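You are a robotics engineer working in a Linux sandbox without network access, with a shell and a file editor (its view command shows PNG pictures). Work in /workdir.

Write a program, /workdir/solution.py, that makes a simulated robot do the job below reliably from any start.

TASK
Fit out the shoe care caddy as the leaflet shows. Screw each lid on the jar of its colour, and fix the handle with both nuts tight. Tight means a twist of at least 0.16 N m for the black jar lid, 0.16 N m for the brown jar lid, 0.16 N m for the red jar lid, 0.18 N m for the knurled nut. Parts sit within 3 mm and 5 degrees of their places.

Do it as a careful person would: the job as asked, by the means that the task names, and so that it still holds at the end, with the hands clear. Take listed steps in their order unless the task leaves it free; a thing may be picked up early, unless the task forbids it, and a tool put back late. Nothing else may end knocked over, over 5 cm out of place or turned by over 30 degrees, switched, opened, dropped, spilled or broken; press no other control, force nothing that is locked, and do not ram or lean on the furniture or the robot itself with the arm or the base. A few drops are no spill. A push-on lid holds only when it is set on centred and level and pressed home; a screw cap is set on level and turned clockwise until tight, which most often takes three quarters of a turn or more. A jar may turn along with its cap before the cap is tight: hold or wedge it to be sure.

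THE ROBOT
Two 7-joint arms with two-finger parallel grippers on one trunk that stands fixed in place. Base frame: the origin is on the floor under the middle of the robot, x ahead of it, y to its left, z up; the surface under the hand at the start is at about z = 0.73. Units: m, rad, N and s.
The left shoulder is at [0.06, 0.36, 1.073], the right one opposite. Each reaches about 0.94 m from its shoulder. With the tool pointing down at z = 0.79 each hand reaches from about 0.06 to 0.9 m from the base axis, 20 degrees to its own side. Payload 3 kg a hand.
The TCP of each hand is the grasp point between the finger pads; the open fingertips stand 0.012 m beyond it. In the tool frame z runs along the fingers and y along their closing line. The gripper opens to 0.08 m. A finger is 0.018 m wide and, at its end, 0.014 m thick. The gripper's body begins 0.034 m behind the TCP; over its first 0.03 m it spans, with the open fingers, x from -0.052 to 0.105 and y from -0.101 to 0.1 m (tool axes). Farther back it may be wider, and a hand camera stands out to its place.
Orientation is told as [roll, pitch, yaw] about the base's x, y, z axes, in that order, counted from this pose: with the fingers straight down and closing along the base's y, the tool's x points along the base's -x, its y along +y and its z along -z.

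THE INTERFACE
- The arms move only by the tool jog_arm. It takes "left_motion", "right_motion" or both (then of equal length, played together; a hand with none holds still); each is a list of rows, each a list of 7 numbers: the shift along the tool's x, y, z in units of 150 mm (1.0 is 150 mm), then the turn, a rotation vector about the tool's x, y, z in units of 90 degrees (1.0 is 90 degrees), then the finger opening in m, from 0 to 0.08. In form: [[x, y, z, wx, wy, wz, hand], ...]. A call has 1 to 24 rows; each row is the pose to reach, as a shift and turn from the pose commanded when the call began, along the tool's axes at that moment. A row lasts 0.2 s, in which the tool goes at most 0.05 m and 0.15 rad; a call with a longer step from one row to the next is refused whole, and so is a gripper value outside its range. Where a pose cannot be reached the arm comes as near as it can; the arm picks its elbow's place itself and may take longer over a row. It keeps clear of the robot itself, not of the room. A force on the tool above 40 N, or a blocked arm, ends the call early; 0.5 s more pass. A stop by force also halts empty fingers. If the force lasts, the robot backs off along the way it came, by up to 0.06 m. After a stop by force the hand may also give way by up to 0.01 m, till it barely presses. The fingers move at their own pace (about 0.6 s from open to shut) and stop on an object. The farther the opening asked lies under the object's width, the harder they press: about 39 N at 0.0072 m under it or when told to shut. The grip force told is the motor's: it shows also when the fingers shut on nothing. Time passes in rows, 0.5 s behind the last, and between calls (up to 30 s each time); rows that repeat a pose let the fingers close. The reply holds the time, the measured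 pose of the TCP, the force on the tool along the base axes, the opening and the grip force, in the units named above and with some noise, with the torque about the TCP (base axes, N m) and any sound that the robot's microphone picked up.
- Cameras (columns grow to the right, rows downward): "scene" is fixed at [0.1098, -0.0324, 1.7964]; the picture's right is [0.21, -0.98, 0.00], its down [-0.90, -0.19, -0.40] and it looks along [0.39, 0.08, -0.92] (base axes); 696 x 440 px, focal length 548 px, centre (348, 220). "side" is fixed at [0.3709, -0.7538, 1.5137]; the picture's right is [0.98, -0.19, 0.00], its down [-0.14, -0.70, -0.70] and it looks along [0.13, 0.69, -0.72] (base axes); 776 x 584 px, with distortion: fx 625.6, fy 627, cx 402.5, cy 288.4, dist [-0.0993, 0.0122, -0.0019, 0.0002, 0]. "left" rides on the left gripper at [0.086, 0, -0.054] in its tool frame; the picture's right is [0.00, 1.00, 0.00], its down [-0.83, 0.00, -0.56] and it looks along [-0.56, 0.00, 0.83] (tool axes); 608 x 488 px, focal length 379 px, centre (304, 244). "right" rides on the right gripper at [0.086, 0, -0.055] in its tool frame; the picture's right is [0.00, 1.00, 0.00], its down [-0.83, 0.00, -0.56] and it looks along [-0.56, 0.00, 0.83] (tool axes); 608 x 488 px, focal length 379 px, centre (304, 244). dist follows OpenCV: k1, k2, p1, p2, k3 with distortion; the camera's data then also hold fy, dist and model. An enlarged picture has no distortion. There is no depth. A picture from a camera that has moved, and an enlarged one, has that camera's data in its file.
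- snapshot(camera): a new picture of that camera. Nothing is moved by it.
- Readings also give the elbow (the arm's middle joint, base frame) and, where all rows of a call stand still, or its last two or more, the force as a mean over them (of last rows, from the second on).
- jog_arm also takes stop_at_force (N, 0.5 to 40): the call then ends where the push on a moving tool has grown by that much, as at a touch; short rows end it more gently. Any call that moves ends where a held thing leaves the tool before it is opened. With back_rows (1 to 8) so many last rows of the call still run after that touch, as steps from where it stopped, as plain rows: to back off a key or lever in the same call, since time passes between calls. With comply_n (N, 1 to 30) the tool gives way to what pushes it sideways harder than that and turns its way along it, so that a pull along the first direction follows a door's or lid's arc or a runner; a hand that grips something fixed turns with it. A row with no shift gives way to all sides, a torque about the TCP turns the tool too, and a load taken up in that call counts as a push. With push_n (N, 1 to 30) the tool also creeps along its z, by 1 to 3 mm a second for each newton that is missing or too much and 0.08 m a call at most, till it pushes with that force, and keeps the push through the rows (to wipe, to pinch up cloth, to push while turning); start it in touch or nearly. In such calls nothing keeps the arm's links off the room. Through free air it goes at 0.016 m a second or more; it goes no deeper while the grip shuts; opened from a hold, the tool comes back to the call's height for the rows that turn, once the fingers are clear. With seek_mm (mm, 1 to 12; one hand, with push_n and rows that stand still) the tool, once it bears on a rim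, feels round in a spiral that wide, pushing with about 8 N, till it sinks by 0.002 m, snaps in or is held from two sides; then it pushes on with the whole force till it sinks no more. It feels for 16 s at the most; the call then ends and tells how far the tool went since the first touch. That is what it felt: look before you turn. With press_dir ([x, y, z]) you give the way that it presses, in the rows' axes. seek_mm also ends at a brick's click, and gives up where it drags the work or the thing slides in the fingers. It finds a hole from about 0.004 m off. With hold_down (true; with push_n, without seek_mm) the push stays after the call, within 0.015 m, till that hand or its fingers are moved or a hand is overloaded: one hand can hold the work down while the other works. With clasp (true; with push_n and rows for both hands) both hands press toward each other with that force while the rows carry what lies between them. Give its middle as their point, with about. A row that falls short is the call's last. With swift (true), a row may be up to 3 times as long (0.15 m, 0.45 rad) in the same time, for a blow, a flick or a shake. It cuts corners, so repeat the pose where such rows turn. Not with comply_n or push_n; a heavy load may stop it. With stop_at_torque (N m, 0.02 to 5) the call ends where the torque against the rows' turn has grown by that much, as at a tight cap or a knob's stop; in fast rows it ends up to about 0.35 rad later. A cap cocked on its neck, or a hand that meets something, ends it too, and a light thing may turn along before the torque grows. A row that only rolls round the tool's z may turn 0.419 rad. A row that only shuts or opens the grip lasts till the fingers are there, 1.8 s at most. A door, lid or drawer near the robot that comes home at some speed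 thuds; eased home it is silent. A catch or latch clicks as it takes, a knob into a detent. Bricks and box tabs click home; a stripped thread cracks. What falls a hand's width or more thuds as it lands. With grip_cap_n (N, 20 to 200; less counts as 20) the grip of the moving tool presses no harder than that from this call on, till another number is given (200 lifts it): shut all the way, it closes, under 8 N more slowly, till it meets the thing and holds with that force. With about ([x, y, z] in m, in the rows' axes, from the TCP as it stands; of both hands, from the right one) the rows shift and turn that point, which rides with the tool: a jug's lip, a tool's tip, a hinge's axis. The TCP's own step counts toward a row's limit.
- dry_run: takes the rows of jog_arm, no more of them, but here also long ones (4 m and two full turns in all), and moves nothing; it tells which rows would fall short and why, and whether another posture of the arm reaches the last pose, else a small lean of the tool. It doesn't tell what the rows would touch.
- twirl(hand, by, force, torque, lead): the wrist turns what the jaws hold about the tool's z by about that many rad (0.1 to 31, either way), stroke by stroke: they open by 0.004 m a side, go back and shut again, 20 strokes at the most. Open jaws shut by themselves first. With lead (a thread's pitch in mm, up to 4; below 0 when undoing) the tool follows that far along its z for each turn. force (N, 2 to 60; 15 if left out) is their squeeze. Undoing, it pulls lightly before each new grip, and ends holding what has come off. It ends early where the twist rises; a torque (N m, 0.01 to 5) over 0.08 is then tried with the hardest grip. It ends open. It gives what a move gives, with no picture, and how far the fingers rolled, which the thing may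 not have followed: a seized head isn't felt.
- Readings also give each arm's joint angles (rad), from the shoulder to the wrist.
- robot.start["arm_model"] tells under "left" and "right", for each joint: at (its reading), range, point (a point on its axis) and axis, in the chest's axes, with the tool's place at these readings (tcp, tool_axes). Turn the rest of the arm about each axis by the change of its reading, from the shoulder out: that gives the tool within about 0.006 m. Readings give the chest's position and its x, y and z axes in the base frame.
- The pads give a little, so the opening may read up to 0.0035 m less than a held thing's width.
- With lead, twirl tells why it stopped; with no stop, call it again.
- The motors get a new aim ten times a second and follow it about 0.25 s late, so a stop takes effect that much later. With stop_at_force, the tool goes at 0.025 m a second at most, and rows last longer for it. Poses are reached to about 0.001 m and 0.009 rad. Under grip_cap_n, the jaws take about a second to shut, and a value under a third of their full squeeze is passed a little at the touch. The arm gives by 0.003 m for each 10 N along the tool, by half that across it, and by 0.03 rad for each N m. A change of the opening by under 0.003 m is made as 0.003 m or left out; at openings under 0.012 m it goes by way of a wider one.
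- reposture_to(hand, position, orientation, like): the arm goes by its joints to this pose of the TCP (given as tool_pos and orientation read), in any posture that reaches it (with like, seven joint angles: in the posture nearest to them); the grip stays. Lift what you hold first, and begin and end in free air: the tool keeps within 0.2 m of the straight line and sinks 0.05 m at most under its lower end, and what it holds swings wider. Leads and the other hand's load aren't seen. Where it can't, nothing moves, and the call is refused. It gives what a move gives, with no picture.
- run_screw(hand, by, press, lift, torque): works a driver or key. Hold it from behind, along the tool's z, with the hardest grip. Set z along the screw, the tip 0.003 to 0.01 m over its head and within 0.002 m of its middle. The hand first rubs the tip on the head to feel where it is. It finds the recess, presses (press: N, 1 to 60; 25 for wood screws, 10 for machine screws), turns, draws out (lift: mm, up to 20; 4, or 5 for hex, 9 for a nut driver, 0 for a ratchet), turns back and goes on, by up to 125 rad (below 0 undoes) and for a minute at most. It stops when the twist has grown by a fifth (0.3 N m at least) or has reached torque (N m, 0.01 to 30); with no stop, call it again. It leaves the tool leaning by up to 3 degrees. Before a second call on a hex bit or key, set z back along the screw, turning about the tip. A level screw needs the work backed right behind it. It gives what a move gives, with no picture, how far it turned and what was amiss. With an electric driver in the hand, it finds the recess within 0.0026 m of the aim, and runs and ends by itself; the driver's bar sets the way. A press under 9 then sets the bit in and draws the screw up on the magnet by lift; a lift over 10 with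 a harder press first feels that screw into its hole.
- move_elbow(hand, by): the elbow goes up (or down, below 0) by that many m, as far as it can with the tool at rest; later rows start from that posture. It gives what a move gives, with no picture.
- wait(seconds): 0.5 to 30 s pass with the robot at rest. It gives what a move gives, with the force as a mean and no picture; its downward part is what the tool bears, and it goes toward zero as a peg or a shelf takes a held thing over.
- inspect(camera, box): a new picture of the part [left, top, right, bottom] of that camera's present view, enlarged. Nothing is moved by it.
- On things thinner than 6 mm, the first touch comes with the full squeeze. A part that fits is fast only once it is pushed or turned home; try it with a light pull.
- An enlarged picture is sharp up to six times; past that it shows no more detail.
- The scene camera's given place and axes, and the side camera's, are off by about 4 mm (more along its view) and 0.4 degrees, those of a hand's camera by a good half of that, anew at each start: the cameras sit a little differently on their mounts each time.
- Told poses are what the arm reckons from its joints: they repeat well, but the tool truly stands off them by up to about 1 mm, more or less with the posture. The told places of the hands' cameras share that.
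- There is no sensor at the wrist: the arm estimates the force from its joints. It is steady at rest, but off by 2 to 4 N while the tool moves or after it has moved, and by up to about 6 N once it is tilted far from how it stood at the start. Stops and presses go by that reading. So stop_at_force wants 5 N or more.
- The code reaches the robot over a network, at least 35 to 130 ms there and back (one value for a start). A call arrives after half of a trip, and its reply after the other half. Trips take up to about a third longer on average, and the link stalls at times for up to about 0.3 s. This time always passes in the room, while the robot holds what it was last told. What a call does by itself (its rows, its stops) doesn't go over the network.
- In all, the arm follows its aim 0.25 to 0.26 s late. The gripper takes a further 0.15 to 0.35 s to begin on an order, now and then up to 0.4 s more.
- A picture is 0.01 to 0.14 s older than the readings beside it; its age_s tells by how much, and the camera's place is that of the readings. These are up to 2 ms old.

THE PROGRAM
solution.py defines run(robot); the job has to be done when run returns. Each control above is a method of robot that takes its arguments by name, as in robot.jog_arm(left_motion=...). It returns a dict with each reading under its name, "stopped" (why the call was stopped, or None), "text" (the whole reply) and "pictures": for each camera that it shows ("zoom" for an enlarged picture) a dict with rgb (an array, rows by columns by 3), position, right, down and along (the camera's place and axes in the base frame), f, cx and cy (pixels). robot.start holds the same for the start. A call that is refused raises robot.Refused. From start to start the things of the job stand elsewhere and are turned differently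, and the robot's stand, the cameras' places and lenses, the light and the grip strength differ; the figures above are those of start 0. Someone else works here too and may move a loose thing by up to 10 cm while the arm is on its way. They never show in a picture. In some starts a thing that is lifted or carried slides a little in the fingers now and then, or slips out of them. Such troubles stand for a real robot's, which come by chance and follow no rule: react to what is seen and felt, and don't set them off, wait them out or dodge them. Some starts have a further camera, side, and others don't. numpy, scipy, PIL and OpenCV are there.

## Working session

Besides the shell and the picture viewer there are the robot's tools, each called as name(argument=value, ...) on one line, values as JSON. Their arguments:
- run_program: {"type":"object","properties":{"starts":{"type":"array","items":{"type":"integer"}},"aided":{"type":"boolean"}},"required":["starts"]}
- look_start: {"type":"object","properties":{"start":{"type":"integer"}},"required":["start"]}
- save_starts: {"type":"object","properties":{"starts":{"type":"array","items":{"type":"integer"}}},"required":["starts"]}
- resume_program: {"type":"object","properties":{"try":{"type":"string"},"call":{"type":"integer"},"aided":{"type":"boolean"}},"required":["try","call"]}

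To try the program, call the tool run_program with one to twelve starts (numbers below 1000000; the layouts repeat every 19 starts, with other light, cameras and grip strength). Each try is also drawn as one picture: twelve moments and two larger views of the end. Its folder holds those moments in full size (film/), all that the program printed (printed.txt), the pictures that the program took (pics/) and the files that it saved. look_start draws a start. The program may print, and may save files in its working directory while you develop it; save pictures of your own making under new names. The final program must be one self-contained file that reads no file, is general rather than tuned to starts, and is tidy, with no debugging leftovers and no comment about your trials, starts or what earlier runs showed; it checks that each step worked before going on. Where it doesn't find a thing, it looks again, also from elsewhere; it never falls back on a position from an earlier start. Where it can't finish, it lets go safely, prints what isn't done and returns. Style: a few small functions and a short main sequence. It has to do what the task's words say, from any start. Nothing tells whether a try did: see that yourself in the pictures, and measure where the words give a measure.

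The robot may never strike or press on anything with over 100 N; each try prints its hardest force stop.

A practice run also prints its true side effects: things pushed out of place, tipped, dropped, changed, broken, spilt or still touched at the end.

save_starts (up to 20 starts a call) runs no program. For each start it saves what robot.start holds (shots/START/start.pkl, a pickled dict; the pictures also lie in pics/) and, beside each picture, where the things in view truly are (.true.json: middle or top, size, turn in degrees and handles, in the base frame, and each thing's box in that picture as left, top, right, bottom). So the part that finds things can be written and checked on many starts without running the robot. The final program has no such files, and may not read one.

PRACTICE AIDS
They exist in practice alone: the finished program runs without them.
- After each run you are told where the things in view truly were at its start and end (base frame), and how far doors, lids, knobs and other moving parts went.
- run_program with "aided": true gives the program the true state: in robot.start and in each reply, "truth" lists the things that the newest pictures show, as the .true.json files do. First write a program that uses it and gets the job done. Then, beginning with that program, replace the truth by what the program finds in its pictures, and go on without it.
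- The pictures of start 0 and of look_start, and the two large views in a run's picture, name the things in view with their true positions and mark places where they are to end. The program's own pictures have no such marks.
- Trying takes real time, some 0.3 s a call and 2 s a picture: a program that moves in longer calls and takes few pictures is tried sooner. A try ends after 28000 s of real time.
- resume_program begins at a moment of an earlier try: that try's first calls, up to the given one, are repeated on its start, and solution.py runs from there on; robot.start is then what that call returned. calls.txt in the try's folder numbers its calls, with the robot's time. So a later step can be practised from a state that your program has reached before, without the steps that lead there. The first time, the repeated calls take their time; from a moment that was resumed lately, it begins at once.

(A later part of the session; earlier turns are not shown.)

```bash
cd /workdir && cut -c1-230 runs/020_start0/log.txt | tail -12; echo; sed -n '/^def run/,$p' runs/017_start0/solution.py | cut -c1-260; cut -c1-200 runs/017_start0/log.txt | tail -32; sed -n '/^def run/,$p' runs/019_start0/solution.py | tail -12 | cut -c1-260
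```

```text
nut [ -2.3 143.1 132.6] 0.86 [ 0.1  0.2 19.6]
t=739.2 F=[1.3 0.7 1. ] M=[-0.05  0.17 -0.17] open=36.6 grip=0.1 stop=the twist at the wrist rose to the torque asked for
['fingers rolled: 2.601', 'strokes: 3', 'stopped: the twist at the wrist rose to the torque asked for']
nut [ -3.1 142.9 132.4] 0.83 [-0.3  0.3 19.7]
0.15 0.025510542879523257 t=743.3 F=[ 1.1 -0.3 -0.8] M=[-0.21  0.17 -0.42] open=24.4 grip=39.1 stop=stopped in row 2 (left hand): the torque grew by the amount asked; the comma
0.2 0.011502443642859905 t=748.3 F=[ 0.7 -0.2  1.2] M=[ 0.05  0.17 -0.42] open=24.4 grip=38.8 stop=stopped in row 2 (left hand): the torque grew by the amount asked; the comma
0.25 0.03250244364285981 t=753.5 F=[1.6 0.6 1.2] M=[-0.04  0.23 -0.29] open=24.4 grip=38.6 stop=stopped in row 3 (left hand): the torque grew by the amount asked; the commande
0.3 0.3945021449763799 t=761.2 F=[0.3 0.6 0.7] M=[-0.04  0.02 -0.27] open=22.9 grip=39.2 stop=stopped in row 12 (left hand): the torque grew by the amount asked; the command
0.35 0.3935021449763796 t=769.5 F=[ 0.3 -0.2  1.1] M=[ 0.02 -0.17 -0.32] open=22.9 grip=39.2 stop=stopped in row 13 (left hand): the torque grew by the amount asked; the comm
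0.4 0.14950195335449123 t=776.1 F=[0.3 1.9 1.4] M=[-0.1  -0.01 -0.33] open=24.4 grip=38.8 stop=stopped in row 6 (left hand): the torque grew by the amount asked; the commande
nut [ -3.3 143.7 132. ] 0.84 [ 0.3  0.1 18.4]
[('caddy handle', [0.567, -0.008, 0.866], -89.0, 0)]

def run(robot):
    H,parts=resume(robot,'012_start0')
    parts[5].T=pose([.535,.030,.749]); parts[-2].T=pose([.5794,.1767,.7417])
    for part in parts[10:17]:
        A,put,G,C2,ob,vs=fitpart(H,parts,part,.045)
        Q,sh=fit(part.shape,A.T@inv(G),[vs[1]],.002,(.002,.03))
        goal=put@inv(G)
        if part.shape is DAUBER:
            B,sh=fit(BLOCK,parts[12].T,vs,.003,(.002,.002,.001,.004,.004,.02),[o for o in ob[2:] if o[0] is not BLOCK]); log(' block',sh,err(B,parts[12].T))
            holes=place(B,[[0,y,.014] for y in (-.033,0,.033)]); goal=pose(holes[np.argmin(np.linalg.norm(holes-goal[:3,3],axis=1))],goal[:3,:3])
        if part.shape is not HANDLE: G=inv(Q)@A.T
        put=goal@G
        A.settle(moved(put,UP*.034),.0003); A.jog(moved(put,-UP*(.012 if not part.drop else 0)),step=.005,stop_at_force=8); log(' put',err(A.T,put),state(A))
        if not part.drop: put=A.T.copy()
        release(A,part,put,G,C2,ob); save(H,parts)
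    part=parts[-2]; A,put,G,C2,ob,vs=fitpart(H,parts,part,.02)
    Q,sh=fit(part.shape,A.T@inv(G),[vs[1]],.002,(.002,.03)); goal=put@inv(G); G=inv(Q)@A.T; put=goal@G
    A.settle(moved(put,UP*.014)); A.look(); A.jog(moved(put,-UP*.002),step=.002,stop_at_force=6); log('touch',err(A.T,put),state(A)); A.look(); save(H,parts)
 down [ 0.2 -0.2 -0.8 -3.2  1.  -3. ] t=245.0 F=[-0.1 -0.6  0.8] M=[ 0.18 -0.12  0.05] open=71.8 grip=0.0 stop=None
 shut [-0.  -0.3  0.8 -2.8 -4.  -3. ] t=246.7 F=[ 0.9 -0.8  4.7] M=[ 0.14  0.07 -0.09] open=33.3 grip=39.1 stop=None
 in hand 0.43 [-0.1  0.2  0.7 -0.6 14.  -1. ] t=247.9 F=[ 0.8 -0.9  0.8] M=[ 0.05 -0.13 -0.04] open=33.3 grip=38.6 stop=None
 in hand 0.45 [-0.1 -0.4  0.7  6.  14.3  7.7] t=254.2 F=[ 1.  -1.8  1. ] M=[ 0.25 -0.12 -0.02] open=33.3 grip=38.7 stop=None
 in hand 0.44 [-0.1  1.   0.7  0.7 14.7 -0.9] t=255.9 F=[ 0.6 -1.8  1.1] M=[ 0.1   0.1  -0.03] open=33.3 grip=38.9 stop=None
 caddy 0.83 [-0.2 -0.7  0.1  0.5 -0.4  1.5]
 put [-0.7 -0.1  0.1  0.9 -0.2  5. ] t=262.2 F=[ 0.7 -1.4  1.6] M=[0.17 0.07 0.04] open=33.3 grip=38.5 stop=None
 final 0.81 [-0.3 -0.2  0.6 -3.4  2.9 30.3]
== brush 1.7264432574729875 right 1.1035758629999999
  take [ 591.  -391.   786.5    0.     0.    87.3] put [ 603.1  -61.8  805.5   -1.4    0.1 1572.9]
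brush seen 0.91 [ 0.3 -0.4  0.9 -0.8  0.4  1.7]
 down [-0.1  0.4 -1.  -3.7 -1.5 -4.2] t=276.1 F=[ 0.1 -0.8  2. ] M=[ 0.16 -0.21  0.18] open=64.4 grip=0.1 stop=None
 shut [-0.2  0.4 -1.  -3.7 -1.5 -4.2] t=278.1 F=[-0.2 -1.4  1.8] M=[ 0.2  -0.25  0.11] open=47.4 grip=39.1 stop=None
 in hand 0.9 [ 0.3  0.1 -0.9  2.1  1.8 -4.9] t=279.3 F=[ 0.7 -2.1 -1.2] M=[ 0.29  0.02 -0.2 ] open=47.4 grip=38.6 stop=None
 in hand 0.86 [ 0.2  0.3 -0.9 -1.2  0.7 -3.6] t=283.4 F=[ 0.2 -1.4  0.2] M=[ 0.17 -0.18  0.04] open=47.4 grip=38.4 stop=None
 in hand 0.86 [ 0.1  0.2 -1.   0.3 -1.5 -4.3] t=285.1 F=[ 0.2 -1.2 -0.5] M=[ 0.05 -0.21 -0.11] open=47.4 grip=38.7 stop=None
 caddy 0.85 [-0.2 -0.5  0.  -0.6 -0.3  2.1]
 put [ 0.3 -0.9  0.7 -0.6 -6.2 -2. ] t=291.3 F=[ 0.9 -1.1  1.9] M=[ 0.03  0.09 -0.04] open=47.4 grip=38.5 stop=None
 final 0.88 [ 0.3 -0.9  1.3 -5.5  8.  -0.8]
== dauber block 3.4345434080601343 right 0.5276158130000002
  take [ 558.  -254.   790.5  157.  -157.  1565.1] put [  602.9    76.2   807.   -156.9  -158.5 -1563. ]
dauber block seen 0.86 [ 0.2 -0.9  0.6 -0.5  0.   2.7]
 down [-0.1  0.4 -0.7  0.2  1.3  6.7] t=305.1 F=[-0.3 -1.6  2.6] M=[-0.02 -0.2   0.14] open=64.4 grip=0.0 stop=None
 shut [-0.1  0.2 -0.8  0.2  1.3  6.7] t=307.1 F=[-0.5 -1.8  2.6] M=[ 0.01 -0.23  0.13] open=0.0 grip=27.2 stop=None
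 in hand 0.44 [-0.  -0.9  1.5 13.8 -3.3  5.4] t=308.2 F=[-0.5 -0.6  0.3] M=[-0.15 -0.24 -0.25] open=0.0 grip=27.3 stop=None
 in hand 0.37 [ 0.2 -0.2  0.5 -4.5  2.9 -3.9] t=315.6 F=[ 0.2 -0.5  0.7] M=[ 0.06 -0.18 -0.13] open=0.0 grip=27.4 stop=None
 in hand 0.46 [-0.7  1.3 -1.5 16.2 10.2 -2.2] t=317.3 F=[-0.4 -0.2  2.1] M=[ 0.19 -0.12  0.06] open=0.0 grip=27.3 stop=None
 caddy 0.79 [ 0.4 -0.1  0.5  0.4  0.6  0.2]
 put [-0.2  0.  -0.   2.1 -0.9  1.9] t=322.4 F=[-0.8 -1.2  1.4] M=[ 0.32 -0.2  -0.02] open=0.0 grip=27.3 stop=None
 final 0.45 [  0.7  -0.5  -1.5 -13.2  11.6  -5.2]
== black dauber 1.5309361234605174 left 2.6451171970000003
  take [ 388.  -234.   825.     0.     0.   523.6] put [ 602.7  109.2  846.4   -1.4    1.  2620.1]
def run(robot):
    H,parts=resume(robot,'018_start0'); part=parts[-2]; spot,holds=part.spot,part.holds
    part.spot=pose([-.13,0,0]); part.holds=grips(10,NUT,leans=(0,.25,-.25,.45,-.45))
    A,put,G,C2,ob,vs=fitpart(H,parts,part,.02)
    A.jog(moved(put,-UP*.003),step=.005,stop_at_force=6); log(' put',err(A.T,put),state(A)); release(A,part,A.T.copy(),G,C2,ob)
    part.spot,part.holds=spot,holds
    A,put,G,C2,ob,vs=fitpart(H,parts,part,.02)
    Q,sh=fit(part.shape,A.T@inv(G),[vs[1]],.002,(.002,.002,.002,.005,.005,.01)); goal=put@inv(G); G=inv(Q)@A.T; put=goal@G
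    A.settle(moved(put,UP*.014)); A.look(); A.jog(moved(put,-UP*.002),step=.002,stop_at_force=6); log('touch',err(A.T,put),state(A)); A.look(); save(H,parts)
    for k in range(3):
        A.read(robot.twirl(hand=A.side,by=6.28,force=15,torque=.25,lead=1.0)); log(err(A.T,put),state(A)); log([l for l in A.reply['text'].split('\n') if not l.startswith(('left_','right_','chest','clock'))]); A.look()
```

```bash
cd /workdir && for r in 015 016; do sed -n '/^def run/,$p' runs/${r}_start0/solution.py | cut -c1-250; cut -c1-170 runs/${r}_start0/log.txt | tail -14; done
```

```text
def run(robot):
    H,parts=resume(robot,'014_start0'); A=H['left']; jar,lid=parts[5],parts[8]; A.jaws=0.0
    C=A.caddy; L=pose([.535,.029,.7945]); ob=[(CADDY,C)]+[(p.shape,p.T) for p in parts[:4]]
    def rel():
        t={x['name']:x for x in TR[0]}; j,l=t['brown cream jar'],t['brown jar lid']; return f"jar {j['centre'][:2]} {j['yaw']} lid {l['centre'][2]} rel {(l['yaw']-j['yaw'])%360} long {t['long divider']['centre'][:2]} {t['long divider']['yaw']}"
    TR=[None]; snap=robot.snapshot
    def see(tag):
        nonlocal L
        r=snap(camera='left'); TR[0]=r['truth']; v=View(r['pictures']['left'],A.correction); A.offset=A.offset@inv(A.T)@v.told@inv(MOUNT); A.T=v.told@inv(MOUNT); v.screens=[(fingers(round(A.opening*1000)),A.T)]
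        L,sh=fit(LID,pose(L[:3,3]),[v],.003,(.003,.003,.003,.004,.004,.001))
        log(f"{tag:7s} lid {(L[:3,3]*1000).round(1)} {sh:.2f} inhand {(place(inv(A.T),L[:3,3])*1000).round(1)} F={A.force.round(0)} Mz={A.torque[2]:.2f} op={A.opening*1000:.1f} {(A.reply['stopped'] or '')[:45]}",rel() if tag in('turned','start') else
    see('start')
    for k in range(8):
        A.jog(A.T,jaws=.068,rest=2)
        goal=pose(L[:3,3]+UP*.0195,downward(2.2)); A.jog(goal); A.settle(goal,.0004); see('back')
        A.jog(A.T,jaws=0.0,rest=2); see('shut')
        about=pose(L[:3,3]); A.jog([about@pose([0,0,0],turn(-UP*a))@inv(about)@A.T for a in np.arange(.1,1.75,.1)],angle=.11,push_n=20,stop_at_torque=.25,rest=1); see('turned'); log('        yaw',np.arctan2(-A.T[0,1],A.T[1,1]).round(2))
        A.jog(moved(A.T,UP*max(A.force[2],0)*.0003),rest=1); see('unload')
shut    lid [541.2  30.5 788.8] 0.77 inhand [-1.9 -0.1 20. ] F=[1. 1. 0.] Mz=0.04 op=54.4  
turned  lid [542.8  29.9 788.7] 0.79 inhand [-1.5  0.1 19.6] F=[-2.  2. 21.] Mz=-0.16 op=54.4  jar [0.542, 0.03] 155.0 lid 0.794 rel 12.0 long [0.571, -0.009] -90.0
        yaw 0.51
unload  lid [542.2  30.2 788.6] 0.81 inhand [-1.6  0.1 19.6] F=[2. 0. 7.] Mz=-0.24 op=54.4  
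back    lid [541.7  30.6 788.1] 0.69 inhand [-1.4  0.5 19.9] F=[1. 2. 1.] Mz=-0.18 op=68.4  
shut    lid [542.2  30.7 788.3] 0.72 inhand [-1.1  0.  19.7] F=[1. 2. 1.] Mz=-0.19 op=54.4  
turned  lid [543.2  30.8 788.5] 0.71 inhand [-1.3  0.  19.7] F=[-1. -0.  2.] Mz=-0.09 op=54.4 stopped in row 3 (left hand): the torque grew jar [0.543, 0.03] 147.0 lid 0.
        yaw 2.06
unload  lid [543.2  30.8 788.6] 0.72 inhand [-1.2  0.  19.6] F=[-0.  0.  1.] Mz=-0.11 op=54.4  
back    lid [543.4  30.9 788.4] 0.68 inhand [ 0.   0.6 19.7] F=[ 0.  1. -1.] Mz=-0.23 op=68.4  
shut    lid [543.7  31.  788.5] 0.70 inhand [ 0.1 -0.1 19.6] F=[ 0.  0. -1.] Mz=-0.22 op=54.4  
turned  lid [544.1  31.2 788.4] 0.76 inhand [ 0.1 -0.  19.6] F=[0. 2. 3.] Mz=-0.15 op=54.4 stopped in row 3 (left hand): the torque grew jar [0.544, 0.031] 138.0 lid 0.79
        yaw 2.03
unload  lid [544.1  31.3 788.4] 0.72 inhand [ 0.1 -0.1 19.6] F=[1. 2. 1.] Mz=-0.16 op=54.4  
def run(robot):
    H,parts=resume(robot,'014_start0'); A=H['left']; A.jaws=0.0; A.look()
    def rel():
        t={x['name']:x for x in robot.snapshot(camera='left')['truth']}; j,l=t['brown cream jar'],t['brown jar lid']; return f"jar {j['centre'][:2]} {j['yaw']} rel {(l['yaw']-j['yaw'])%360} long {t['long divider']['centre'][:2]} {t['long divider']['y
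    yaw=lambda: np.arctan2(-A.T[0,1],A.T[1,1])
    def stroke(by,angle,**o):
        y=yaw(); A.jog(A.T@pose([0,0,0],turn(UP*by)),angle=angle,**o); return round(y-yaw(),2)
    c=np.array([.5385,.026,A.T[2,3]]); A.jog(pose(c,downward(2.0))); log(rel())
    A.jog(A.T,jaws=.068,rest=2); A.jog(pose(c+UP*.04,downward(2.0)))
    for th in (.03,.06,.1,.15):
        out=[]
        for _ in range(4):
            out.append(stroke(1.2,.1,stop_at_torque=th)); A.jog(pose(c+UP*.04,downward(2.0)))
        log('air',th,out)
    for N in (10,20,30):
        for th in (.1,.15,.2,.25,.3,.35,.4,.5):
            A.jog(pose(c,downward(2.0)),jaws=.068,rest=1); A.jog(A.T,jaws=0.0,rest=2)
            d=stroke(.5,.05,push_n=N,stop_at_torque=th); s=A.reply['stopped']; F=A.force[2]; m=A.torque[2]; snd=[l for l in A.reply['text'].split('\n') if 'sound' in l or 'heard' in l]
            A.jog(moved(A.T,UP*max(A.force[2],0)*.0004),rest=1); log(N,th,d,bool(s),round(F),m,A.force[2],snd,rel() if not s else '')
            A.jog(pose(c,A.T[:3,:3])); A.jog(A.T,jaws=.068,rest=2)
            if not s: break
20 0.1 0.04 True 1 -0.16 0.1 [] 
20 0.15 0.13 True 2 -0.04 0.9 [] 
20 0.2 0.11 True 0 -0.1 0.3 [] 
20 0.25 0.1 True 0 -0.03 0.1 [] 
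20 0.3 0.2 True 1 -0.13 0.8 [] 
20 0.35 0.49 False 20 0.16 4.3 [] jar [0.539, 0.024] 24.0 rel 12.0 long [0.571, -0.008] -90.0
30 0.1 0.02 True 3 0.0 1.6 [] 
30 0.15 0.07 True 1 -0.25 0.2 [] 
30 0.2 0.05 True 0 -0.18 -1.0 [] 
30 0.25 0.13 True 4 -0.04 0.0 [] 
30 0.3 0.27 True 0 -0.03 0.0 [] 
30 0.35 0.26 True 1 -0.12 0.5 [] 
30 0.4 0.1 True 4 0.13 2.0 [] 
30 0.5 0.48 False 30 0.35 4.3 [] jar [0.538, 0.022] -47.0 rel 4.0 long [0.571, -0.009] -90.0
```

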